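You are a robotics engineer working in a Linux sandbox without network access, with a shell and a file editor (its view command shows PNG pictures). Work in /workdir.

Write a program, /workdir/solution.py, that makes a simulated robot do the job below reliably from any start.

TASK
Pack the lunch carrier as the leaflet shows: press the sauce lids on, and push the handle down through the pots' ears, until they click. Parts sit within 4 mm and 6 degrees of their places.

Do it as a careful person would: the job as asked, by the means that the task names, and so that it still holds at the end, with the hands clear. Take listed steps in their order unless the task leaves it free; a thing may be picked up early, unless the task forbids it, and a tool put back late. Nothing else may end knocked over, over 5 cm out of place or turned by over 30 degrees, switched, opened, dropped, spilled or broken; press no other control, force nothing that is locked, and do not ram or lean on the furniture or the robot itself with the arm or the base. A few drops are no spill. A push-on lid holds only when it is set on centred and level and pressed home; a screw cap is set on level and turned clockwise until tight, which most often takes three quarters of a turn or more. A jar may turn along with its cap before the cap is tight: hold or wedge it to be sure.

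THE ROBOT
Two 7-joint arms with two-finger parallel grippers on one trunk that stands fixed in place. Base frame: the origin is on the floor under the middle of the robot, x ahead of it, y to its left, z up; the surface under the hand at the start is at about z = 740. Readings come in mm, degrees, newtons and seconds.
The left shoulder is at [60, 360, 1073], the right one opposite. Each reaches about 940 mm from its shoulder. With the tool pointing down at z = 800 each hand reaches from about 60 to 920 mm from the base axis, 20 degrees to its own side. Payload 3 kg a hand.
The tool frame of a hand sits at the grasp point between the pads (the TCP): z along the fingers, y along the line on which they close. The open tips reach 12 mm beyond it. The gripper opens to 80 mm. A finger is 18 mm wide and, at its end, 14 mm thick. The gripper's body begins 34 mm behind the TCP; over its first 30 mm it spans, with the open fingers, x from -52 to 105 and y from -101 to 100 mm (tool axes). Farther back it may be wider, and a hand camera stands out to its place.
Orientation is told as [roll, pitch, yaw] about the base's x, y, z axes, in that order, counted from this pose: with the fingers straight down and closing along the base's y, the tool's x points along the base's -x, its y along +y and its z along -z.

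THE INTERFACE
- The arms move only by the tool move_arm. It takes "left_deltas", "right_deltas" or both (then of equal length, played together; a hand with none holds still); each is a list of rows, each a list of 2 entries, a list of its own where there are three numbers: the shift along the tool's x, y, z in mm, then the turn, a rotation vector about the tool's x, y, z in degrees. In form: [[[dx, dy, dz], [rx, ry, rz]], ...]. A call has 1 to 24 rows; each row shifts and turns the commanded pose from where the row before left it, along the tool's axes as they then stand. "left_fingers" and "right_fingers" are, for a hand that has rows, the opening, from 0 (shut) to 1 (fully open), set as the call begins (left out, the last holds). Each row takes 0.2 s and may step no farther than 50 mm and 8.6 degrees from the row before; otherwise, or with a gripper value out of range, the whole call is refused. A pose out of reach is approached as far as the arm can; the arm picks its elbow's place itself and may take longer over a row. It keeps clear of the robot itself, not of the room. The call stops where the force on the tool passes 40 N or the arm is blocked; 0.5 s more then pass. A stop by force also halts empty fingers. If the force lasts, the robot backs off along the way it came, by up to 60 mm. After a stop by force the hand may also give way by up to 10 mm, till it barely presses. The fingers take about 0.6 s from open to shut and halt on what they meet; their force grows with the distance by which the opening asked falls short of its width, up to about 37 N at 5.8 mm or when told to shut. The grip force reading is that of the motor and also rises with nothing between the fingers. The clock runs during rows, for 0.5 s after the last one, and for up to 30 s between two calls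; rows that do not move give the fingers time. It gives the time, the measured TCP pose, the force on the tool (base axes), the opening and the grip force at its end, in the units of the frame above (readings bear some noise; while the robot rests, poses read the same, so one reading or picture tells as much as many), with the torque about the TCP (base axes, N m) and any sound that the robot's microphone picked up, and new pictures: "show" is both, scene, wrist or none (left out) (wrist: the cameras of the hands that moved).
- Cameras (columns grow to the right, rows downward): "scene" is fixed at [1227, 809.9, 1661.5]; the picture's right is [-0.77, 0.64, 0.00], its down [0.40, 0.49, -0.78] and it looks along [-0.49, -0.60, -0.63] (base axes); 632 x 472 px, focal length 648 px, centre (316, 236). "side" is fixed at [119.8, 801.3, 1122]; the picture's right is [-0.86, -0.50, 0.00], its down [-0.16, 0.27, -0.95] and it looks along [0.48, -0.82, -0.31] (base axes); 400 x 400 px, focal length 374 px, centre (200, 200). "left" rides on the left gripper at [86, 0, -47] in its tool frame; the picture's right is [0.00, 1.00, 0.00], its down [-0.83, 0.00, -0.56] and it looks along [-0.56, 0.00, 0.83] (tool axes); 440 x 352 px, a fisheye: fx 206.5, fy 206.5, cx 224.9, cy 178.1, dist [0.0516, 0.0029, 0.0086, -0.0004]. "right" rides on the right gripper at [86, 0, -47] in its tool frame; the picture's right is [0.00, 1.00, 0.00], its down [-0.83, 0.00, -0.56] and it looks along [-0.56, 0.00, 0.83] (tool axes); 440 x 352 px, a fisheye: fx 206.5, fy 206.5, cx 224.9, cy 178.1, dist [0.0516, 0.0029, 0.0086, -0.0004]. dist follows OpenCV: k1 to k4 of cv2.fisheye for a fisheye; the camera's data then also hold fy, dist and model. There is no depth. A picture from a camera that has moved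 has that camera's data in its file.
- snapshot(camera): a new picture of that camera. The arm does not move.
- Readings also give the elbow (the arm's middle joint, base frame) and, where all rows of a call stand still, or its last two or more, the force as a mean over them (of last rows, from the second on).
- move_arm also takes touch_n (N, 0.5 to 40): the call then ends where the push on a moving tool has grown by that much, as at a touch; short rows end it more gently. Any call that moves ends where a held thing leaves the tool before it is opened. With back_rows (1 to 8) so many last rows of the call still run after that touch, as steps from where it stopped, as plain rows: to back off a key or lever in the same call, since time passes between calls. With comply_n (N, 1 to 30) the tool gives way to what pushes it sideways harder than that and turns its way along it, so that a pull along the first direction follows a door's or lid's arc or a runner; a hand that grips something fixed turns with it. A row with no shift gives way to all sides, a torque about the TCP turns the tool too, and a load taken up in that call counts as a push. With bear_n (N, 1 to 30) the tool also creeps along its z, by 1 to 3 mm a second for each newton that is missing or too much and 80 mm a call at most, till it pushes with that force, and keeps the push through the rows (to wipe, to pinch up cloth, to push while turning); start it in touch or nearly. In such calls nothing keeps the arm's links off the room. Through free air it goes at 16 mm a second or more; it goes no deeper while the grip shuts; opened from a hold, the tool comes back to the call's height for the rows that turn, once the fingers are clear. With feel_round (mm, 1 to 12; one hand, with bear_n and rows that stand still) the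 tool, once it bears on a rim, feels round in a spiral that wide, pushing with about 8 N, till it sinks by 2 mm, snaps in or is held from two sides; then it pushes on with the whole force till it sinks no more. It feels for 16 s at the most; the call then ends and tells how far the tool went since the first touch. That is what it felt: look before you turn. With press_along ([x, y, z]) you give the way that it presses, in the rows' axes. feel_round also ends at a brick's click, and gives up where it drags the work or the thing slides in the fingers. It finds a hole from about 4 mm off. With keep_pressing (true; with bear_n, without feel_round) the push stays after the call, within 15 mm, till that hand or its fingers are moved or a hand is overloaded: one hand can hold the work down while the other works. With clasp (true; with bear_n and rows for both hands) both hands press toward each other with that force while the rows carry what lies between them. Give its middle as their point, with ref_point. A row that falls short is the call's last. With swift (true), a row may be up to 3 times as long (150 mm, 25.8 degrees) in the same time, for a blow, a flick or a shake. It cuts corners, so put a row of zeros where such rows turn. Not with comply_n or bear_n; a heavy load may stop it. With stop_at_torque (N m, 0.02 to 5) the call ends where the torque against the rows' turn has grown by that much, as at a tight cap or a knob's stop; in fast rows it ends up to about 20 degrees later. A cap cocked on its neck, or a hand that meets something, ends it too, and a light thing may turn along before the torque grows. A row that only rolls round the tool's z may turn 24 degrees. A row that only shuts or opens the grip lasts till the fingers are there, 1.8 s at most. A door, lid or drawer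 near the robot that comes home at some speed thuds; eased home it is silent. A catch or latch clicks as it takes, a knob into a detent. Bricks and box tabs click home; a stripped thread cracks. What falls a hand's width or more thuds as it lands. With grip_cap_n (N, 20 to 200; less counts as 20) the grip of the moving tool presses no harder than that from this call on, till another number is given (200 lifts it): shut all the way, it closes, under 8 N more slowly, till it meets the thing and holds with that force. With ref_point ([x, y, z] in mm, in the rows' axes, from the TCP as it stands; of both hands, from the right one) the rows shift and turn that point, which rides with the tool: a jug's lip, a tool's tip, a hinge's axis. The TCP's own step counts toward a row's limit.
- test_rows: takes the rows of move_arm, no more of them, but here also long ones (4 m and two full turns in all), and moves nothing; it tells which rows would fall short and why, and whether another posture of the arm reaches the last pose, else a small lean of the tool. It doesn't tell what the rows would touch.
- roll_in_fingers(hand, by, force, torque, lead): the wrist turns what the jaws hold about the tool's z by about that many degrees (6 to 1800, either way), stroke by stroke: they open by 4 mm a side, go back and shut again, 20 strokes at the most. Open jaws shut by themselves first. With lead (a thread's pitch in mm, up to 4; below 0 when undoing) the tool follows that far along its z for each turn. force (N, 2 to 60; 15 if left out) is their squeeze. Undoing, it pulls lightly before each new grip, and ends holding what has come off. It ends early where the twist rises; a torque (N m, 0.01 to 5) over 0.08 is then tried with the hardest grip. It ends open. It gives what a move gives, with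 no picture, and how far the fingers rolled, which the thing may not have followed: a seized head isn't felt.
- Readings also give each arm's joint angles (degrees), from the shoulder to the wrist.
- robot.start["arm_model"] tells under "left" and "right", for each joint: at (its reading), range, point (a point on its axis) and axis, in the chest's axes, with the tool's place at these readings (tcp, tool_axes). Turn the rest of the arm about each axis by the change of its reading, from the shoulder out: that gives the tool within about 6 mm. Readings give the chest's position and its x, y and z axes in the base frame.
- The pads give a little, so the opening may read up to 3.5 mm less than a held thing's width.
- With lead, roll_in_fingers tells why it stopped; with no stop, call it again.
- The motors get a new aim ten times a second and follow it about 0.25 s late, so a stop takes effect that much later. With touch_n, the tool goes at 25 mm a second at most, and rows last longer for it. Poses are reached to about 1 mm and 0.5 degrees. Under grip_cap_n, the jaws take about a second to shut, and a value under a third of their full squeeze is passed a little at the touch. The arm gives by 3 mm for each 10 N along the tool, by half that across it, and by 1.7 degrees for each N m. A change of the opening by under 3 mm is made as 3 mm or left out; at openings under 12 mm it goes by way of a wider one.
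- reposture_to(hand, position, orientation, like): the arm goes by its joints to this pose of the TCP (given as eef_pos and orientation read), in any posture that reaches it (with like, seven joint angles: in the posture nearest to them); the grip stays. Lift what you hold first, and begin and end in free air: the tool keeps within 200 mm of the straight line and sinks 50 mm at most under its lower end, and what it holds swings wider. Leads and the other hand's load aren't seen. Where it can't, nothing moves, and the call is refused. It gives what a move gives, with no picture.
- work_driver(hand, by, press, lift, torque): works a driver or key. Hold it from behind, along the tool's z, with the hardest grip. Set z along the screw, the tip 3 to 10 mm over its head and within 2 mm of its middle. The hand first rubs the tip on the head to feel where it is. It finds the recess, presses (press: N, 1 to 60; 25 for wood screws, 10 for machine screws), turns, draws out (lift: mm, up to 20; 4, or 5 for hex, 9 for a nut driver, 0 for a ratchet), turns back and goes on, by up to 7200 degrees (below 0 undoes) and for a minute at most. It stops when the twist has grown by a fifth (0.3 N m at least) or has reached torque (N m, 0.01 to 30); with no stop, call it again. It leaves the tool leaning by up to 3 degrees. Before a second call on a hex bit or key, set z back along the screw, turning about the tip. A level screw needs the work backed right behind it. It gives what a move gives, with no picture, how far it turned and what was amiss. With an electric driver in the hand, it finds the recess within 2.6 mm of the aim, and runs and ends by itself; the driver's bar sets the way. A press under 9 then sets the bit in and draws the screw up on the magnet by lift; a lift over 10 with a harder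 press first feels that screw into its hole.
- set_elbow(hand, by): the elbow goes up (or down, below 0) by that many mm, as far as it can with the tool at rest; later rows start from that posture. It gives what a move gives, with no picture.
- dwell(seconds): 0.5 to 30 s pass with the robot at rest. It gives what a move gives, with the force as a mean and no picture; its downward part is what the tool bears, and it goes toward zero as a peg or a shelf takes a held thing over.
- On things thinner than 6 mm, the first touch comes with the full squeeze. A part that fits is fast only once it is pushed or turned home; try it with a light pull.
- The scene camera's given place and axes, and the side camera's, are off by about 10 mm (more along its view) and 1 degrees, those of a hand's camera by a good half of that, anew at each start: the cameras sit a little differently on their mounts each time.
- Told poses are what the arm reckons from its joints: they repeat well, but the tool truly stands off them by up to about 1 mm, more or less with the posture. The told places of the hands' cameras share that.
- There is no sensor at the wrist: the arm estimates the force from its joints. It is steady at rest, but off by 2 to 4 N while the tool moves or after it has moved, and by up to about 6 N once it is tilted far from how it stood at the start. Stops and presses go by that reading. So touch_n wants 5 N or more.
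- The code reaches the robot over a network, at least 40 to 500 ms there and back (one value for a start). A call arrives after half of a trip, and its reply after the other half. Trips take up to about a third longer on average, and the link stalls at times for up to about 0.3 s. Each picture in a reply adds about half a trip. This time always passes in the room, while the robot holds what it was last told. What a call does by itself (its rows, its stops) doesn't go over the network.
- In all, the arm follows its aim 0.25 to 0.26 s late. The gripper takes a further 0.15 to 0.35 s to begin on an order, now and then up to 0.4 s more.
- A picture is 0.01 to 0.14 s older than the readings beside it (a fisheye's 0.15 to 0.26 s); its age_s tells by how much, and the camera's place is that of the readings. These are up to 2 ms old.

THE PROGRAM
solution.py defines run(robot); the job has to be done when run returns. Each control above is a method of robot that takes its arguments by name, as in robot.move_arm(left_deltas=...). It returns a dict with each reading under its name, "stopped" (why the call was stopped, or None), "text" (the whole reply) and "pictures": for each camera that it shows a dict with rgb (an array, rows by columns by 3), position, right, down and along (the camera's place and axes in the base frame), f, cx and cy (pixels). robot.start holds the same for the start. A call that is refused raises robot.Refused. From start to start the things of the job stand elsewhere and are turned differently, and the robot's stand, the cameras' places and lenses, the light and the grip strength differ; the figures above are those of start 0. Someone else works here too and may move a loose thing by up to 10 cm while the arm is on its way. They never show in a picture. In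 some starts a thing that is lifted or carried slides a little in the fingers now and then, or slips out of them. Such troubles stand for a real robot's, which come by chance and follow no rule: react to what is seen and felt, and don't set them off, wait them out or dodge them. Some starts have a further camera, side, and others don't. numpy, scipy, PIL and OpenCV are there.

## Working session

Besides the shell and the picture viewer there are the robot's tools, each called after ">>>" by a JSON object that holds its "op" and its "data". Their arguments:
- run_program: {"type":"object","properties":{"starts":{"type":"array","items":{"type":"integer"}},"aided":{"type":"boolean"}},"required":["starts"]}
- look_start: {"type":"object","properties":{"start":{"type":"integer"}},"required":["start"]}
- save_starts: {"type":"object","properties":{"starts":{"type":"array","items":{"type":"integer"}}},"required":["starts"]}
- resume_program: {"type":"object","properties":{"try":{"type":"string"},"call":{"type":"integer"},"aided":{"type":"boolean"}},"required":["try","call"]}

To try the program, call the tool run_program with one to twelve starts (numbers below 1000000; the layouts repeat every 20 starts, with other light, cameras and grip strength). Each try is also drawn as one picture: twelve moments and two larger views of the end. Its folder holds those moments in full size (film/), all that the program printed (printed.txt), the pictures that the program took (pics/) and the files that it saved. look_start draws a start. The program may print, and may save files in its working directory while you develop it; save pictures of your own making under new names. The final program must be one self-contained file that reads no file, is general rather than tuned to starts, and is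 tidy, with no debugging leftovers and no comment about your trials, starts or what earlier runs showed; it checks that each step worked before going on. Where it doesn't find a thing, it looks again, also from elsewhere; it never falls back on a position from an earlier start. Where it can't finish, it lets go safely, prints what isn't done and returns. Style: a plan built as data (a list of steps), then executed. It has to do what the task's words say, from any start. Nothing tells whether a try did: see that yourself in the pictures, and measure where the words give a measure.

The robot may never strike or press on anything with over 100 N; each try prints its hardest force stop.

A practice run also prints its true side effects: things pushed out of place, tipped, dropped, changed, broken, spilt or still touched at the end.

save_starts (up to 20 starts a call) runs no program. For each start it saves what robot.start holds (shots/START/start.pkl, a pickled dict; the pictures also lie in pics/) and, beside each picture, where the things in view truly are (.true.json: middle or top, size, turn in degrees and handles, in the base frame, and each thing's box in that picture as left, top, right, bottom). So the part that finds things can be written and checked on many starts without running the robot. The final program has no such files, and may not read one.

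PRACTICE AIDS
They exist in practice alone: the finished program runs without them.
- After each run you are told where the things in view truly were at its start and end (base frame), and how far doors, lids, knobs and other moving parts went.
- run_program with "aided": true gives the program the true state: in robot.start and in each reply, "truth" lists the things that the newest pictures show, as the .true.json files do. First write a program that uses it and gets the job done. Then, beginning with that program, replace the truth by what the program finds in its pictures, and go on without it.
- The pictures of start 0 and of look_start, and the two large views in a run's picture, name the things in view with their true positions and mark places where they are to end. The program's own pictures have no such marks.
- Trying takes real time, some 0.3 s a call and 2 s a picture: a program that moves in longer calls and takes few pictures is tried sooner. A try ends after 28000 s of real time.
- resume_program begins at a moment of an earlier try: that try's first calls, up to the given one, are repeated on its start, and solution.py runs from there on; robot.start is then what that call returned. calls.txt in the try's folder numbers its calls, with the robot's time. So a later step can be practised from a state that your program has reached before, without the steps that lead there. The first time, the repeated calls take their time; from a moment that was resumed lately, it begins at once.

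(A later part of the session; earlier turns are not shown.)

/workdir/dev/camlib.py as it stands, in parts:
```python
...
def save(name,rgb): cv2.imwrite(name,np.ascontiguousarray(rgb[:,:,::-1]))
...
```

```bash
cd /workdir; cat dev/src/50_hand.py dev/src/10_geometry.py
```

```text
# ---------------------------------------------------------------- arms

class Mishap(Exception):
    """Something did not go as planned."""


def gripper(gap):
    """Points on the outside of the fingers and the hand's body, in the tool's frame."""
    points = []
    for z in (12, 3, -5, -10, -15, -21, -30):
        wide, thick = np.interp(-z, (5, 21), (9, 10.5)), np.interp(-z, (5, 21), (14, 26.5))
        steps = np.linspace(0, 1, 5 if z == 12 else 3)
        points += [((2 * x - 1) * wide, side * (gap / 2 + y * thick), z)
                   for x, y, side in itertools.product(steps, steps, (1, -1))]
    for z, count in ((-32, 11), (-65, 5), (-120, 5)):
        points += itertools.product(np.linspace(-52, 35, count // 2 + 1), np.linspace(-100, 100, count), [z])
        points += itertools.product((58, 82, 105), (-25, 0, 25), [z])
    return vec(*points)


def crowding(points, blocks):
    """For each set of points: 0 in free air, more near the blocks, infinite where they touch."""
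    low, high = points.min((0, 1)), points.max((0, 1))
    cost = np.zeros(len(points))
    for block in blocks:
        if block.distance((low + high) / 2) < length(high - low) / 2 + 15:
            room = block.distance(points).min(-1)
            cost += np.where(room > 0.2, 30 * np.exp(-np.abs(room) / 3), np.inf)
    return cost


class Link:
    """The robot, with its latest reply and whether a click has been heard."""

    def __init__(self, robot):
        self.robot, self.reply, self.clicked = robot, robot.start, False

    def move_arm(self, **arguments):
        try:
            self.reply = self.robot.move_arm(**arguments)
        except self.robot.Refused as refusal:
            raise Mishap(f"a move was refused: {refusal}") from refusal
        self.clicked |= any(sound in str(self.reply.get("heard")) for sound in ("snap", "click"))
        return self.reply["stopped"]


class Hand:
    """One arm with its gripper and camera, moved by absolute poses."""

    STILL = [[0.0, 0.0, 0.0], [0.0, 0.0, 0.0]]

    def __init__(self, link, name):
        self.link, self.name = link, name
        self.side = 1 if name == "left" else -1
        self.shoulder = vec(*link.reply["chest position"]) + (60, 360 * self.side, 0)
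        self.parking = Pose((480, 520 * self.side, 1040), attitude())
        self.lens = Lens()
        self.aim = self.pose                 # the commanded pose, from which the next rows count
        self.load, self.held = None, None    # the thing in the fingers and its pose in the tool's frame
        self.view = None                     # the latest one
        self.failed_grips = []

    def reading(self, key):
        return self.link.reply[f"{self.name}_{key}"]

    @property
    def pose(self):
        return Pose(self.reading("eef_pos"), attitude(*self.reading("orientation")[::-1]))

    @property
    def gap(self):
        return self.reading("finger_gap")

    def holds(self, kind):
        return abs(self.gap - kind.width) < min(0.6 * kind.width, 6) and self.reading("grasp_force") > 8

    def points(self, gap=None):
        """Points on the gripper and its load, in the tool's frame."""
        load = [block.points for block in self.load.kind.blocks_at(self.held)] if self.load else []
        return np.concatenate([gripper(max(self.gap, gap or 0)), *load])

    def lean_and_twist(self, pose):
        """The tool's lean from straight down, its yaw, and how far that is from the wrist's middle."""
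        lean = swing(-UP, pose.axis)
        middle = bearing(pose.place - self.shoulder) - 45 * self.side
        twist = wrap(bearing(-(lean.T @ pose.axes)[:, 0]) - middle)
        return turn_of(lean), middle + twist, twist

    def strain(self, pose):
        """How awkward a pose is for the arm; infinite if it is out of reach."""
        flange = pose.place - 207 * pose.axis - self.shoulder
        stretch = length(flange - 88 * unit(flange - (flange @ pose.axis) * pose.axis))
        lean, _, twist = self.lean_and_twist(pose)
        if not (290 < stretch < 705 and abs(twist) < 150 and length(lean) < 62):
            return np.inf
        return 8 * (stretch / 700) ** 8 + (360 / stretch) ** 16 + 6 * (twist / 150) ** 4 + length(lean) / 8

    def trouble(self, grip):
        """How awkward a tool pose and the way to it are; more so if a like one has failed."""
        offs = [grip.inverse @ failed for failed in self.failed_grips]
        failures = sum(length(off.place) < 10 and length(turn_of(off.axes)) < 10 for off in offs)
        return max(self.strain(grip), self.strain(self.backed(35, grip))) + 15 * failures

    def effort(self, pose):
        """How hard it is to get to a pose from where the hand is."""
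        spin = self.lean_and_twist(pose)[1] - self.lean_and_twist(self.pose)[1]
        return self.strain(pose) + apart(pose.place, self.pose.place) / 10 + abs(spin) / 10

    def between(self, start, end, shares):
        """Poses on the way from one pose to another, turning the way that the wrist can."""
        (lean0, yaw0, _), (lean1, yaw1, _) = self.lean_and_twist(start), self.lean_and_twist(end)
        return [Pose(start.place + s * (end.place - start.place),
                     turn(lean0 + s * (lean1 - lean0)) @ attitude(yaw0 + s * (yaw1 - yaw0))) for s in shares]

    def rows(self, start, end, step):
        """Rows of at most `step` mm from one pose to another, easing in and out."""
        (lean0, yaw0, _), (lean1, yaw1, _) = self.lean_and_twist(start), self.lean_and_twist(end)
        spin = length(lean1 - lean0) + abs(yaw1 - yaw0)
        count = int(max(length(end.place - start.place) / step, spin / min(8.2, step / 2))) + 1
        shares = np.cumsum([0.3, 0.7] + [1] * (count - 1) + [0.7, 0.3] if count > 2 else [1] * count)
        poses = [start] + self.between(start, end, shares / shares[-1])
        changes = [before.inverse @ after for before, after in zip(poses, poses[1:])]
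        return [[change.place.tolist(), turn_of(change.axes).tolist()] for change in changes]

    def move(self, *path, step=40.0, gap=None, rest=0, **options):
        """Goes through the poses of `path`; gives why it was stopped, or None."""
        path, stopped = [self.aim, *path], None
        rows = [row for start, end in zip(path, path[1:]) for row in self.rows(start, end, step)] + [self.STILL] * rest
        if gap is not None:
            options[f"{self.name}_fingers"] = float(np.clip(gap / 80, 0, 1))
        while rows and not stopped:
            stopped = self.link.move_arm(**{f"{self.name}_deltas": rows[:24]}, **options)
            rows = rows[24:]
        off = path[-1].inverse @ self.pose
        strayed = stopped or length(off.place) > 2.5 or length(turn_of(off.axes)) > 1.5
        self.aim = path[-1].nudged(np.append(off.place, turn_of(off.axes)) * (1 if strayed else 0.15))
        return stopped

    def go(self, *path, **options):
        """A move through free air, which has to arrive."""
        stopped = self.move(*path, **options)
        if stopped or length(self.pose.place - path[-1].place) > 15:
            raise Mishap(f"the {self.name} hand did not arrive: {stopped or 'out of reach'}")

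    def feel(self, pose, force=7, step=5.0):
        """Goes slowly toward a pose till it touches something; gives how far short it ends."""
        way = unit(pose.place - self.aim.place)
        self.move(pose, step=step, touch_n=force)
        return (pose.place - self.pose.place) @ way

    def fingers(self, gap, **options):
        self.move(gap=gap, rest=5, **options)

    def drift(self, force):
        """How far the tool gives way from its shoulder when it bears down with this force."""
        return 0.075 * force * unit((self.aim.place - self.shoulder) * (1, 1, 0))

    def press(self):
        """Bears down lightly, firmly and lightly again, holding the tool against its drift."""
        self.move(rest=5, bear_n=6)
        self.move(self.aim.shifted(-self.drift(24)), rest=6, bear_n=24)
        self.move(self.aim.shifted(self.drift(18)), rest=3, bear_n=6)

    def backed(self, distance, pose=None):
        return (pose or self.aim) @ Pose((0, 0, -distance))

    def look(self):
        self.move(rest=1, show="wrist")
        self.view = View(self.link.reply["pictures"][self.name], self.pose, self.gap, self.lens)
        return self.view

    def grasp(self, thing, held):
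        """Shuts the fingers on a thing that has this pose in the tool's frame."""
        self.fingers(0, grip_cap_n=thing.kind.squeeze)
        if not self.holds(thing.kind):
            raise Mishap(f"the fingers missed the {thing.kind.name}")
        self.load, self.held = thing, held

    def check_hold(self, view):
        """Finds how far the load has slid down in the fingers; gives what the view shows past it."""
        kind = self.load.kind
        if not self.holds(kind):
            raise Mishap(f"the {kind.name} has slipped")
        slides = []
        for z in (0, -6):
            pose, agreed = fit(kind.outline, self.held @ Pose(z * UP), [view.at(Pose())], (0.7, 0.7, 6, 0, 0, 0))
            slides.append((agreed + z / 60, (self.held.inverse @ pose).place[2]))
        agreed, slide = max(slides)
        if agreed > SURE - 0.1 and slide < -2:
            self.held = self.held @ Pose(slide * UP)
        return view.behind(kind.blocks_at(self.pose @ self.held))
"""Packs the lunch carrier as its leaflet shows.

The hands' cameras are first calibrated on the pots' rims, and all parts are found by their colours
and outlines. PLAN, at the end of this file, lists the leaflet's steps. Each part is measured again
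from near, carried, set on a freshly measured place and then checked by sight or by its click.
A potato that has rolled over is first turned back onto its flat side. After a mishap the hands
are freed and the parts are sought anew. Lengths are in mm, angles in degrees.
"""

import copy
import itertools
from dataclasses import dataclass, replace

import cv2
import numpy as np
from scipy.ndimage import gaussian_filter1d
from scipy.optimize import linear_sum_assignment
from scipy.spatial.transform import Rotation

# ---------------------------------------------------------------- geometry

UP = np.array([0.0, 0.0, 1.0])
FINGERS_DOWN = np.diag([-1.0, 1.0, -1.0])


def vec(*values):
    return np.array(values, float)


def length(v):
    return np.linalg.norm(v, axis=-1)


def unit(v):
    return v / np.maximum(length(v), 1e-9)[..., None]


def heading(degrees):
    """Level unit vector(s) at this angle from the x axis."""
    a = np.radians(degrees)
    return np.stack([np.cos(a), np.sin(a), np.zeros_like(a)], -1)


def bearing(v):
    return float(np.degrees(np.arctan2(v[1], v[0])))


def wrap(degrees, period=360.0):
    return (degrees + period / 2) % period - period / 2


def turn(rotation_vector):
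    """Rotation matrix of a rotation vector given in degrees."""
    return Rotation.from_rotvec(np.array(rotation_vector, float), degrees=True).as_matrix()


def turn_of(matrix):
    return Rotation.from_matrix(matrix).as_rotvec(degrees=True)


def globe(longitude, latitude):
    """Unit vectors at these angles."""
    return heading(longitude) * np.cos(np.radians(latitude))[:, None] + UP * np.sin(np.radians(latitude))[:, None]


def angle_between(a, b):
    return float(np.degrees(np.arccos(np.clip(unit(a) @ unit(b), -1, 1))))


def swing(a, b):
    """The least rotation that takes direction a to direction b."""
    return turn(unit(np.cross(a, b)) * angle_between(a, b))


def attitude(yaw=0.0, pitch=0.0, roll=0.0):
    """Tool axes for an orientation as the robot tells it."""
    return Rotation.from_euler("xyz", [roll, pitch, yaw], degrees=True).as_matrix() @ FINGERS_DOWN


def apart(a, b):
    """Distance between two places as seen from above."""
    return float(np.hypot(a[0] - b[0], a[1] - b[1]))


class Pose:
    """A place with three axes; `pose @ x` carries a pose or points out of its frame."""

    def __init__(self, place=(0, 0, 0), axes=np.eye(3)):
        self.place, self.axes = np.array(place, float), axes

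    def __matmul__(self, other):
        if isinstance(other, Pose):
            return Pose(self @ other.place, self.axes @ other.axes)
        return other @ self.axes.T + self.place

    @property
    def inverse(self):
        return Pose(-self.place @ self.axes, self.axes.T)

    @property
    def axis(self):
        return self.axes[:, 2]

    @property
    def tilt(self):
        return angle_between(self.axis, UP)

    @property
    def yaw(self):
        return bearing(self.axes[:, 0])

    def shifted(self, shift):
        return Pose(self.place + shift, self.axes)

    def at_height(self, z):
        return Pose((*self.place[:2], z), self.axes)

    def turned(self, degrees):
        """Turned about its own axis."""
        return Pose(self.place, self.axes @ turn(UP * degrees))

    def nudged(self, change):
        """Shifted and turned in its own frame by six numbers."""
        return self @ Pose(change[:3], turn(change[3:6]))


def upright(place, yaw=0.0):
    return Pose(place, turn(UP * yaw))


def solve(misfits, start, spread, scale):
    """Robust least squares; each unknown is expected within its `spread` of zero."""
    x, loose = start.copy(), np.flatnonzero(spread)
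    for _ in range(5):
        now = misfits(x)
        slopes = np.stack([(misfits(x + 0.01 * step) - now) / 0.01 for step in np.eye(len(x))[loose]], 1)
        weighted = slopes.T * 0.5 / (1 + (now / scale) ** 2)
        firmness = 1 / spread[loose] ** 2
        x[loose] -= np.linalg.solve(weighted @ slopes + np.diag(firmness), weighted @ now + firmness * x[loose])
    return x
```

```bash
cd /workdir; python3 -c "
from PIL import Image
n=['373_right','375_right','384_right','387_right','399_right','403_right']
ims=[Image.open(f'runs/035_start1031/pics/{k}.png') for k in n]
W=Image.new('RGB',(440*3,352*2))
for i,m in enumerate(ims): W.paste(m,(440*(i%3),352*(i//3)))
W.save('v/c1031.png')"
```

```text
(no output)
```

View /workdir/v/c1031.png

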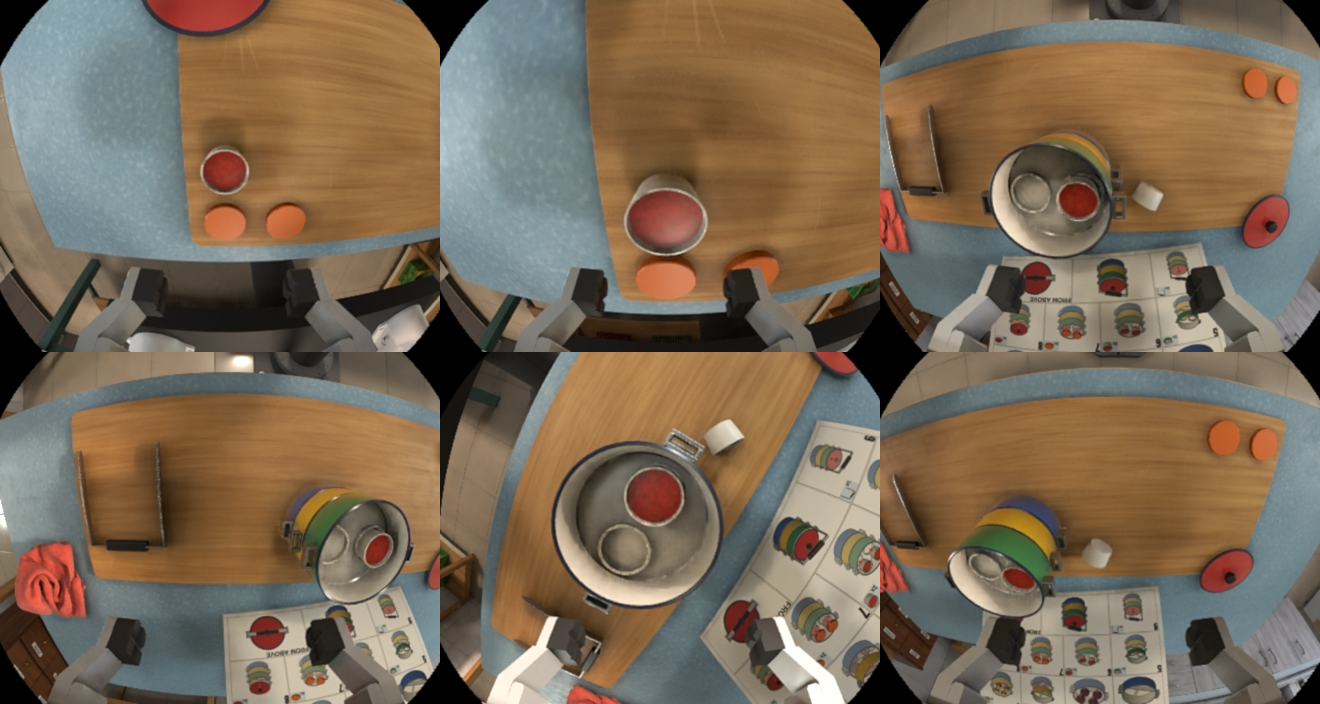

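```bash
cd /workdir; for d in runs/0[1-3]*; do n=$(grep -c "left the tool\|has slipped" $d/printed.txt 2>/dev/null); if [ "${n:-0}" != 0 ]; then echo "$(basename $d): $(grep "left the tool\|has slipped" $d/printed.txt | sed -E 's/^(a|the) ([a-z]+ [a-z]+).*/\2/' | cut -c1-14 | tr '\n' ',') => $(tail -1 $d/printed.txt | sed -E 's/.*Reason: //' | cut -c1-60)"; fi; done; ls -d runs/0[1-3]* | wc -l; cat dev/src/20_view.py
```

```text
015_start102: potato into, => dev time limit.
015_start105: potato into, => dev time limit.
015_start106: corn slice, => dev time limit.
015_start108: corn slice, => dev time limit.
015_start111: corn slice, => dev time limit.
015_start114: corn slice, => no hand can get at a corn slice.
017_start202: corn slice,sauce cup,sauce cup, => dev time limit.
017_start215: red lid, => The lunch carrier is packed.
017_start216: potato into, => The lunch carrier is packed.
022_start310: potato into,sauce cup, => The lunch carrier is packed.
022_start313: red lid, => The lunch carrier is packed.
023_start400: green pot,sauce cup, => The lunch carrier is packed.
023_start407: potato into, => The lunch carrier is packed.
023_start409: sauce cup,sauce cup, => The lunch carrier is packed.
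023_start416: potato into,potato into,sauce cup, => The lunch carrier is packed.
023_start417: sauce cup,red lid, => The lunch carrier is packed.
025_start504: sauce cup, => The lunch carrier is packed.
025_start506: handle pushed, => The lunch carrier is packed.
025_start508: red lid, => The lunch carrier is packed.
025_start510: corn slice, => The lunch carrier is packed.
025_start514: sauce cup,lid pressed, => The lunch carrier is packed.
025_start516: corn slice,red lid,red lid, => The lunch carrier is packed.
026_start601: red lid, => The lunch carrier is packed.
026_start603: lid pressed,red lid,handle pushed, => The lunch carrier is packed.
026_start605: potato into,lid pressed, => The lunch carrier is packed.
026_start606: potato into, => a potato is missing.
026_start607: potato into,potato into,yellow pot,yellow pot, => a yellow pot is missing.
026_start608: yellow pot,corn slice,green pot, => a green pot is missing.
026_start611: potato into,potato into,yellow pot,corn slice, => dev time limit.
026_start612: corn slice,green pot, => a green pot is missing.
026_start613: potato into,potato into,potato into,yellow pot,green pot,green pot, => The lunch carrier is packed.
026_start617: potato into,potato into,potato into,sauce cup,handle pushed,handle pushed, => The lunch carrier is packed.
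026_start618: potato into,green pot,lid pressed,red lid, => The lunch carrier is packed.
026_start619: potato into,corn slice,red lid,handle pushed, => a handle is missing.
027_start700: potato into,potato into, => The lunch carrier is packed.
027_start717: potato into,sauce cup,lid pressed, => The lunch carrier is packed.
027_start719: potato into,red lid, => The lunch carrier is packed.
028_start801: green pot, => The lunch carrier is packed.
028_start810: potato into,corn slice, => The lunch carrier is packed.
028_start818: sauce cup,red lid, => The lunch carrier is packed.
028_start821: potato into, => The lunch carrier is packed.
029_start909: sauce cup, => The lunch carrier is packed.
029_start911: potato into, => The lunch carrier is packed.
029_start918: corn slice,lid pressed, => The lunch carrier is packed.
029_start919: red lid, => The lunch carrier is packed.
030_start1000: lid pressed, => The lunch carrier is packed.
030_start1002: potato into,corn slice,sauce cup,sauce cup, => The lunch carrier is packed.
034_start1108: corn slice, => The lunch carrier is packed.
034_start1111: potato into, => The lunch carrier is packed.
034_start1114: corn slice, => The lunch carrier is packed.
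035_start1015: corn slice, => The lunch carrier is packed.
035_start1017: potato into,sauce cup, => The lunch carrier is packed.
035_start1031: corn slice,sauce cup,sauce cup, => a sauce cup is missing.
155


# ---------------------------------------------------------------- pictures

class Lens:
    """One hand's camera: its true seat, its colour balance and the shift that makes it agree with the hand."""

    WOOD = vec(140, 104, 69)

    def __init__(self):
        self.seat, self.shift = np.zeros(6), np.zeros(3)
        self.gain = np.ones(3, np.float32)

    def balance(self, views):
        rgb = np.concatenate([view.rgb[:240].reshape(-1, 3) for view in views]) + 1
        r, g, b = rgb.T
        wood = (g > 0.5 * r) & (g < 0.9 * r) & (b > 0.3 * g) & (b < 0.72 * g) & (r > 45)
        if wood.sum() > 2000:
            self.gain = (self.WOOD / np.median(rgb[wood], 0)).astype(np.float32)


class View:
    """One picture of a hand's fisheye camera, with the hand's pose at that moment."""

    def __init__(self, picture, hand_pose, gap, lens):
        self.hand_pose, self.gap, self.lens = hand_pose, gap, lens
        self.rgb = cv2.GaussianBlur(picture["rgb"].astype(np.float32), (0, 0), 0.7)
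        u, _, vt = np.linalg.svd(np.stack([picture[key] for key in ("right", "down", "along")], 1))
        self.told = Pose(picture["position"], u @ vt)
        self.focal = vec(picture["f"], picture["fy"])
        self.centre = vec(picture["cx"], picture["cy"])
        self.bend = np.append(np.array(picture["dist"], float)[::-1], 1.0)
        self.covered = np.zeros(self.rgb.shape[:2], np.uint8)
        self.reseat()

    def reseat(self):
        self.camera = self.told.nudged(self.lens.seat).shifted(self.lens.shift)

    def at(self, hand_pose):
        """The same view with the hand elsewhere; at Pose() places count in the tool's frame."""
        view = copy.copy(self)
        view.camera, view.hand_pose = hand_pose @ self.hand_pose.inverse @ self.camera, hand_pose
        return view

    def behind(self, blocks):
        """The same view, without the parts of the picture that these blocks cover."""
        view = copy.copy(self)
        view.covered = np.zeros_like(self.covered)
        for block in blocks:
            cv2.fillConvexPoly(view.covered, cv2.convexHull(self.project(block.points).astype(np.int32)), 1)
        view.covered = cv2.dilate(view.covered, np.ones((9, 9)))
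        return view

    def project(self, points):
        q = (points - self.camera.place) @ self.camera.axes
        off = np.hypot(q[..., 0], q[..., 1])
        angle = np.arctan2(off, q[..., 2])
        bent = angle * np.polyval(self.bend, np.minimum(angle, 1.4) ** 2)
        return self.centre + self.focal * q[..., :2] * (bent / np.maximum(off, 1e-9))[..., None]

    def sees(self, points, margin=2.0):
        """Which points are in the picture and not behind the hand's own fingers or body."""
        uv = self.project(points)
        seen = (uv > 2).all(-1) & (uv < vec(*self.rgb.shape[1::-1]) - 3).all(-1)
        column, row = np.moveaxis((uv * seen[..., None]).astype(int), -1, 0)
        seen &= (length(uv - self.centre) < 1.08 * self.focal[0]) & (self.covered[row, column] == 0)
        to_tool = self.hand_pose.inverse
        eye, q = to_tool @ self.camera.place, to_tool @ points
        for x in (21.0, 9.0, 0.0, -9.0):
            part = (eye[0] - x) / np.maximum(eye[0] - q[..., 0], 1e-6)
            y, z = (eye[k] + part * (q[..., k] - eye[k]) for k in (1, 2))
            out = np.abs(y) - self.gap / 2
            finger = (z < 12 + margin) & (out > -margin) & (out < 18 - 0.35 * z + margin)
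            seen &= ~((z < margin - 32 if x > 10 else finger) & (part < 1))
        return seen

    def clarity(self, points):
        """About 1 for a place seen from straight above at 300 mm; less from afar or aslant."""
        ray = self.camera.place - points
        return 300 * ray[..., 2] ** 2 / length(ray) ** 3

    def pixels(self, uv):
        """White-balanced colours at these picture places."""
        flat = uv.reshape(-1, uv.shape[-2], 2).astype(np.float32)
        rgb = cv2.remap(self.rgb, flat, None, cv2.INTER_LINEAR, borderMode=cv2.BORDER_REPLICATE)
        return rgb.reshape(uv.shape[:-1] + (3,)) * self.lens.gain + 1.0

    def colours(self, points):
        return self.pixels(self.project(points))


def darkness(rgb):
    return -0.5 * np.log(rgb.mean(-1) + 10)


def hue(rgb):
    """Two numbers that tell a colour whatever the light's strength."""
    logs = np.log(rgb + 3)
    return logs[..., 1:] - logs[..., :2]


def like(colour):
    return lambda rgb: -length(hue(rgb) - colour)


def redness(low, high, sign=1):
    return lambda rgb: sign * 2 * np.clip(-hue(rgb)[..., 0], low, high)


def yellowness(rgb):
    return 0.5 * np.log(np.maximum(rgb[..., 1] - rgb[..., 2], 0) + 15)


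def greyness(rgb):
    return -2 * np.clip(length(hue(rgb)), 0.12, 0.4)


def tint(colour, *tolerance):
    """A test of colours that gives 1 for this hue and 0 for others."""
    return lambda rgb: np.exp(-length((hue(rgb) - colour) / vec(*tolerance)) ** 4)


def black(rgb):
    return np.clip((75 - rgb.max(-1)) / 20, 0, 1) * (length(hue(rgb)) < 0.25)


# ---------------------------------------------------------------- outlines

class Sweep:
    """One side of the outline of a convex section drawn along a line or round an axis.

    `feature` maps colours to a value that falls on leaving the section; with None any
    change of colour counts as its edge.
    """

    def __init__(self, corners, along, side, feature, radial=None):
        self.corners, self.along, self.side = corners, along, side
        self.feature, self.radial = feature, radial

    def silhouette(self, eye):
        """The outline's points as seen from `eye`, and the way out of the section at each."""
        points = self.corners.mean(1)
        for _ in range(2):
            out = unit(np.cross(points - eye, self.along))
            if self.radial is not None:
                out *= np.sign((out * self.radial).sum(-1))[:, None]
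            out *= self.side
            farthest = np.einsum("nkc,nc->nk", self.corners, out).argmax(1)
            points = self.corners[np.arange(len(out)), farthest]
        return points, out


def ring(section, side, feature, count=60):
    """Outer (1) or inner (-1) outline of a section of (radius, height) corners."""
    radial, (radius, height) = heading(np.arange(count) * 360.0 / count), vec(*section).T
    corners = radial[:, None] * radius[:, None] + UP * height[:, None]
    return Sweep(corners, np.cross(UP, radial), side, feature, radial)


def oval(radius, height, wide, tall):
    return [(radius + wide * x, height + tall * z) for x, z, _ in heading(np.arange(0, 360, 7.5))]


def bar(start, end, corners, feature, count=24):
    """Both long outlines of a straight bar whose section has these corners."""
    spine = np.linspace(start, end, count)
    along = np.tile(unit(spine[-1] - spine[0]), (count, 1))
    return [Sweep(spine[:, None] + vec(*corners), along, side, feature) for side in (1, -1)]


class Edges:
    """The edges that one view shows within `reach` pixels of a sweep's outline."""

    def __init__(self, view, sweep, pose, reach):
        self.view, self.sweep = view, sweep
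        self.points, out = sweep.silhouette(pose.inverse @ view.camera.place)
        uv = view.project(pose @ self.points)
        along = unit(view.project(pose @ (self.points + 0.3 * sweep.along)) - uv)
        self.normal = along[:, ::-1] * vec(1, -1)
        self.normal *= np.sign(((view.project(pose @ (self.points + 0.3 * out)) - uv) * self.normal).sum(-1))[:, None]
        steps = np.arange(-reach - 3, reach + 3.1, 0.5)
        line = uv[:, None] + steps[:, None] * self.normal[:, None]
        rgb = sum(view.pixels(line + k * along[:, None]) for k in (-1, 0, 1)) / 3
        change, steps, rows = rgb[:, :-4] - rgb[:, 4:], steps[2:-2], np.arange(len(uv))
        if sweep.feature:
            fall = sweep.feature(rgb[:, :-4]) - sweep.feature(rgb[:, 4:])
        else:
            fall = 0.5 * length(change) / (rgb[:, 2:-2].mean(-1) + 30)
        best = 4 + (fall * (1 - 0.5 * (steps / (reach + 1)) ** 2))[:, 4:-4].argmax(1)
        near = best[:, None] + np.arange(-4, 5)
        slope = np.einsum("nkc,nc->nk", change[rows[:, None], near], change[rows, best])
        weight = np.maximum(slope - 0.6 * slope.max(1, keepdims=True), 1e-9)
        self.found = uv + ((weight * steps[near]).sum(1) / weight.sum(1))[:, None] * self.normal
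        self.visible = view.sees(pose @ self.points)
        self.good = self.visible & (fall[rows, best] > 0.05)

    def misfit(self, pose):
        """Pixels by which the outline, at this pose, lies outside the edges found."""
        return ((self.view.project(pose @ self.points) - self.found) * self.normal).sum(-1)[self.good]


def agreement(edges, pose):
    """The share of the visible outline that lies on an edge."""
    hits = sum(np.exp(-(e.misfit(pose) / 1.5) ** 2).sum() for e in edges)
    return hits / max(sum(e.visible.sum() for e in edges), 20)


def fit(outline, guess, views, spread, reaches=(12, 7, 4, 2.5, 2)):
    """Moves a pose till the outline lies on the pictures' edges; gives it and its agreement."""
    change = np.zeros(6)
    for reach in reaches:
        edges = [Edges(view, sweep, guess.nudged(change), reach) for view in views for sweep in outline]

        def misfits(x):
            pose = guess.nudged(x)
            return np.concatenate([e.misfit(pose) for e in edges])

        change = solve(misfits, change, vec(*spread), max(0.6, reach / 5))
    pose = guess.nudged(change)
    return pose, agreement(edges, pose)


def ridge(start, end, count):
    """Points along a thin bright edge, each with the direction across it."""
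    points = np.linspace(start, end, count)
    return np.stack([points, np.tile(unit(np.cross(points[-1] - points[0], UP)), (count, 1))], 1)


def fit_yaw(ridges, pose, views, within):
    """Turns a pose about its axis till its ridges lie on bright lines."""
    yaws = np.arange(-within, within + 0.1, 0.25)
    across = np.stack([ridges[:, 0] + step * ridges[:, 1] for step in (-2.6, 0, 2.6)])
    points = pose @ np.einsum("yij,snj->syni", turn(UP * yaws[:, None]), across)
    contrast = np.zeros(len(yaws))
    for view in views:
        left, middle, right = darkness(view.colours(points))
        contrast += (np.clip((left + right) / 2 - middle, -0.1, 0.1) * view.sees(points[1])).mean(1)
    return pose.turned(yaws[gaussian_filter1d(contrast, 3).argmax()])
```

```bash
cd /workdir; cat dev/mk.sh; cat dev/devlog.py; cat dev/stress.py; ls dev; grep -n "left the tool" runs/035_start1031/calls.txt | cut -c1-200; sed -n 335,350p runs/035_start1031/calls.txt | cut -c1-160
```

```text
#!/bin/bash
# mk.sh [extra files]: build solution.py
cd /workdir/dev; cat src/*.py "$@" > /workdir/solution.py; python3 -m py_compile /workdir/solution.py


import pickle as _pk, time as _time
_LOG=open('log.txt','w')
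def log(*a):
    np.set_printoptions(precision=1,suppress=True,linewidth=200)
    print(*a,file=_LOG,flush=True)
class _Rec:
    def __init__(s,robot):
        s.robot=robot; s.start=robot.start; s.Refused=robot.Refused; s.n=0; s.f=open('replies.pkl','wb'); s.dump('start',{},s.start)
    def dump(s,name,kw,r):
        q=dict(r)
        if q.get('pictures'): q['pictures']={c:{k:v for k,v in p.items() if k!='rgb'} for c,p in q['pictures'].items()}
        _pk.dump((s.n,name,kw,q),s.f); s.f.flush()
    def __getattr__(s,name):
        def f(**o):
            s.n+=1
            try: r=getattr(s.robot,name)(**o)
            except s.Refused as e:
                log(f'   #{s.n} REFUSED',name,e); raise
            s.dump(name,o,r)
            extra=[l[:150] for l in r['text'].split('\n') if not l.startswith(('t:','chest','left_','right_')) and 'allow a turn' not in l]
            h='left' if 'left_deltas' in o or o.get('hand')=='left' else 'right'
            if h+'_eef_pos' in r and name!='snapshot':
                log(f"   #{s.n} {h[0]} t{r['t']:.0f} n{len(o.get(h+'_deltas',[]))}",'' if name=='move_arm' else name,{k.replace(h+'_',''):(round(v,2) if isinstance(v,float) else v) for k,v in o.items() if 'deltas' not in k} or '',r[h+'_eef_pos'],r[h+'_orientation'],'F',r[h+'_force'],'g',r[h+'_finger_gap'],r[h+'_grasp_force'],*(['J',np.round(r[h+'_joint angles']).astype(int)] if abs(r[h+'_orientation'][0])+abs(r[h+'_orientation'][1])>33 else []),*extra)
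            else: log(f'   #{s.n}',name,*extra)
            return r
        return f
_run=run
def run(robot):
    t=_time.process_time()
    try: _run(_Rec(robot))
    finally: log('cpu',round(_time.process_time()-t,1))


def _p(x):
    if isinstance(x,Pose):
        if x.axis[2]<-.3: a=Rotation.from_matrix(x.axes@FINGERS_DOWN).as_euler('xyz',degrees=True); return f'{np.round(x.place,1)}rpy{np.round(a)}'
        return f'{np.round(x.place,1)}y{x.yaw:.1f}t{x.tilt:.1f}'
    if isinstance(x,Thing): return x.kind.name+_p(x.pose)
    if isinstance(x,Route): return f'{x.hand.name} cost {x.cost:.0f} {_p(x.thing)} pick {_p(x.start@x.grip)} put {_p(x.end@x.grip)}'
    return str(x)
_TR={}
def _truth(link,kind,pose):
    nm={'blue pot':'blue','yellow pot':'yellow','green pot':'green','red lid':'red','potato':'potato','corn slice':'corn','sauce cup':'chilli','sauce lid':'cup lid'}.get(kind.name,'handle')
    c=pose@(UP*{'potato':16.4,'corn slice':13,'sauce cup':14,'sauce lid':4.5,'red lid':15.5}.get(kind.name,25))
    T=[t for t in link.reply.get('truth') or [] if nm in t['name']]
    if not T: return ''
    t=min(T,key=lambda t:length(vec(*t['centre'])-c))
    return f" | true-est {np.round(vec(*t['centre'])-c,1)} tilt {t['tilt']}"+(f" yaw {wrap(t['yaw']-pose.yaw,180):.1f}" if kind.wall else '')
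def _wrap(cls,name,before=None,after=None):
    f=getattr(cls,name)
    def g(s,*a,**k):
        m=before(s,*a,**k) if before else None
        if isinstance(m,str): log(m)
        r=f(s,*a,**k)
        if after: log(after(s,m,r,*a,**k))
        return r
    setattr(cls,name,g)
def _hold(s,m,r,view):
    k=s.load.kind; a=fit(k.outline,s.held,[view.at(Pose())],(.7,.7,3,0,0,0))[1]
    return f'HOLD {k.name} slide {(m.inverse@s.held).place[2]:.1f} agree {a:.2f} used {s.held is not m}'+_truth(s.link,k,s.pose@s.held)
def _check(s,m,r,t,h,p):
    g=h.pose@p; e=g.inverse@t.kind.aligned(t.pose,g); v=min(s.hands,key=lambda q:apart(q.pose.place,t.pose.place)).view
    a=fit(t.kind.outline+list(t.kind.crown),t.pose,[v],(.1,.1,0,0,0,0),(2,))[1]
    return f'CHECK {t.kind.name} err {_p(e)} agree {a:.2f} shift {np.round(s.hands[0].lens.shift[:2],1)}'+_truth(s.link,t.kind,t.pose)
_wrap(Job,'take',lambda s,r:'TAG take '+_p(r),lambda s,m,res,r:f'TOOK {res} {_p(r.thing)}'+_truth(s.link,r.thing.kind,r.thing.pose))
_wrap(Job,'set_on',lambda s,r,h,p:'TAG set '+r.thing.kind.name)
_wrap(Job,'set_aside',lambda s,h,e:'TAG aside '+_p(e))
_wrap(Hand,'check_hold',lambda s,v:s.held,_hold)
_wrap(Job,'nudge',lambda s,r:'TAG nudge '+_p(r),lambda *a:'NUDGED')
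_wrap(Job,'lower',None,lambda s,m,r,h,e,*d:f'LOWER short {r:.1f} end {_p(e)} is {_p(h.pose@h.held)}')
_wrap(Job,'work_down',lambda s,*a:s.link.robot.n,lambda s,m,r,h,e,d:f'THREAD True calls {s.link.robot.n-m} is {_p(h.pose@h.held)}')
_wrap(Job,'inspect',lambda s,t,*g:'TAG inspect '+t.kind.name,_check)
_wrap(Job,'survey',lambda s,k,*a:'TAG survey '+k.name,lambda s,m,r,k,*a:'SCENE '+' '.join(_p(t) for t in s.scene.things if not t.done))
_wrap(Job,'begin',lambda s:'TAG begin',lambda s,m,r:'SCENE '+' '.join(_p(t) for t in s.scene.things)+f' seats {[np.round(h.lens.seat,1) for h in s.hands]}')
_wrap(Hand,'press',lambda s:'TAG press',lambda s,m,r:f'PRESS {s.link.clicked} z {s.pose.place[2]:.1f}')
_wrap(Scene,'follow_carrier',lambda s,v,**k:s.top.pose,lambda s,m,r,v,**k:f'FOLLOW {r} {_p(s.top)} moved {np.round(s.top.pose.place-m.place,1)[:2]} {s.top.pose.yaw-m.yaw:.1f} agree {fit(s.top.kind.outline,s.top.pose,clearest(v,s.top.pose.place),(.1,.1,0,0,0,0),(2,))[1]:.2f}'+_truth(_JOB[0].link,s.top.kind,s.top.pose))
_pt=potato_top
def potato_top(pose,views):
    r=_pt(pose,views); log(f'TOP tilt {angle_between(r,UP):.0f} toward {bearing(r):.0f}'+_truth(_JOB[0].link,POTATO,pose)); return r
_wrap(Job,'rolling_route',None,lambda s,m,r,t:f'ROLL {angle_between(t.top,UP):.0f} -> {angle_between(r.end.axes@t.top,UP):.0f} '+_p(r))
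_JOB=[]
_wrap(Job,'__init__',lambda s,r:_JOB.append(s))
def _limit(s,*a):
    if s.link.reply['t']>1900: raise Unfinished('dev time limit')
_wrap(Job,'pack_one',_limit); _wrap(Job,'survey',_limit)
_print=print
def print(*a,**k):
    if 'file' not in k: _print('PRINT',*a,file=_LOG,flush=True)
    _print(*a,**k)


def _save(s,*a):
    st=dict(lens=[(h.lens.seat,h.lens.gain) for h in s.hands],shift=s.hands[0].lens.shift,things=[(t.kind.name,t.pose.place,t.pose.axes,t.packed,t.done) for t in s.scene.things],
            blocks=[(b.top.place,b.top.axes) for b in (s.scene.board,s.scene.leaflet)])
    _pk.dump(st,open(f'state_{s.link.robot.n}.pkl','wb')); return f'STATE {s.link.robot.n}'
_wrap(Job,'pack_one',_save)
def _resume(path):
    def begin(s):
        st=_pk.load(open(path,'rb')); K={k.name:k for k in KINDS}
        for h,(a,b) in zip(s.hands,st['lens']): h.lens.seat,h.lens.gain,h.lens.shift=a,b,st.get('shift',np.zeros(3)).copy()
        s.scene=Scene(Pose(),Pose())
        s.scene.board.top,s.scene.leaflet.top=(Pose(*b) for b in st['blocks'])
        s.scene.things=[Thing(K[n],Pose(p,a),*k) for n,p,a,*k in st['things']]
    Job.begin=begin


import random as _rnd
_wd=Job.work_down
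def _off_down(s,hand,end,drop):
    if hand.load.kind in (POTATO,CORN):
        d=_rnd.uniform(3.2,4.6)*heading(_rnd.uniform(0,360)); log('TAG inject',np.round(d,1)); end=end.shifted(d)
    return _wd(s,hand,end,drop)
Job.work_down=_off_down
PLAN=PLAN[:3]
base.py
cal1.py
cal2.py
cal3.py
camlib.py
col2.py
colstat.py
devlog.py
ds.py
exp1.py
exp2.py
exp3.py
exp4.py
exp5.py
exp6.py
final_030.py
final_035.py
hd1.py
hd2.py
leaf.py
lg.sh
m.py
meas1.py
mk.sh
mock.py
mont.py
mounts.pkl
off.py
old
p_fit.py
p_get.py
p_lib.py
p_map.py
p_show.py
p_sum.py
p_test.py
p_test2.py
p_test3.py
q.py
rec.py
rs.sh
seats.pkl
shp.py
shp2.py
shp3.py
src
src_015
src_017
src_022
src_023
src_025
src_026
src_027
src_028
src_029
src_030
stress.py
t1.py
t10.py
t11.py
t12.py
t13.py
t14.py
t2.py
t3.py
t4.py
t5.py
t6.py
t7.py
t8.py
t9.py
t_board.py
t_cand.py
t_cup.py
t_err.py
t_hold.py
t_leaf.py
t_plan.py
t_route.py
t_scene.py
t_y.py
x_402.py
x_ab.py
x_ab2.py
x_b.py
x_bl.py
x_c.py
x_dc.py
x_dr.py
x_end.py
x_facet.py
x_fin.py
x_fs.py
x_fs2.py
x_gy.py
x_h.py
x_hd.py
x_hold.py
x_hue.py
x_iv.py
x_lid.py
x_nu.py
x_pt.py
x_pv.py
x_rad.py
x_red.py
x_sl.py
x_st.py
yaw1.py
335 716.8 s move_arm
336 717.7 s move_arm
337 720.4 s move_arm
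338 721.2 s move_arm
339 724.0 s move_arm
340 724.9 s move_arm
341 727.2 s move_arm
342 731.3 s move_arm
343 732.2 s move_arm
344 734.9 s move_arm
345 735.8 s move_arm
346 738.4 s move_arm
347 739.4 s move_arm
348 743.8 s move_arm
349 747.1 s move_arm
350 748.1 s move_arm
```

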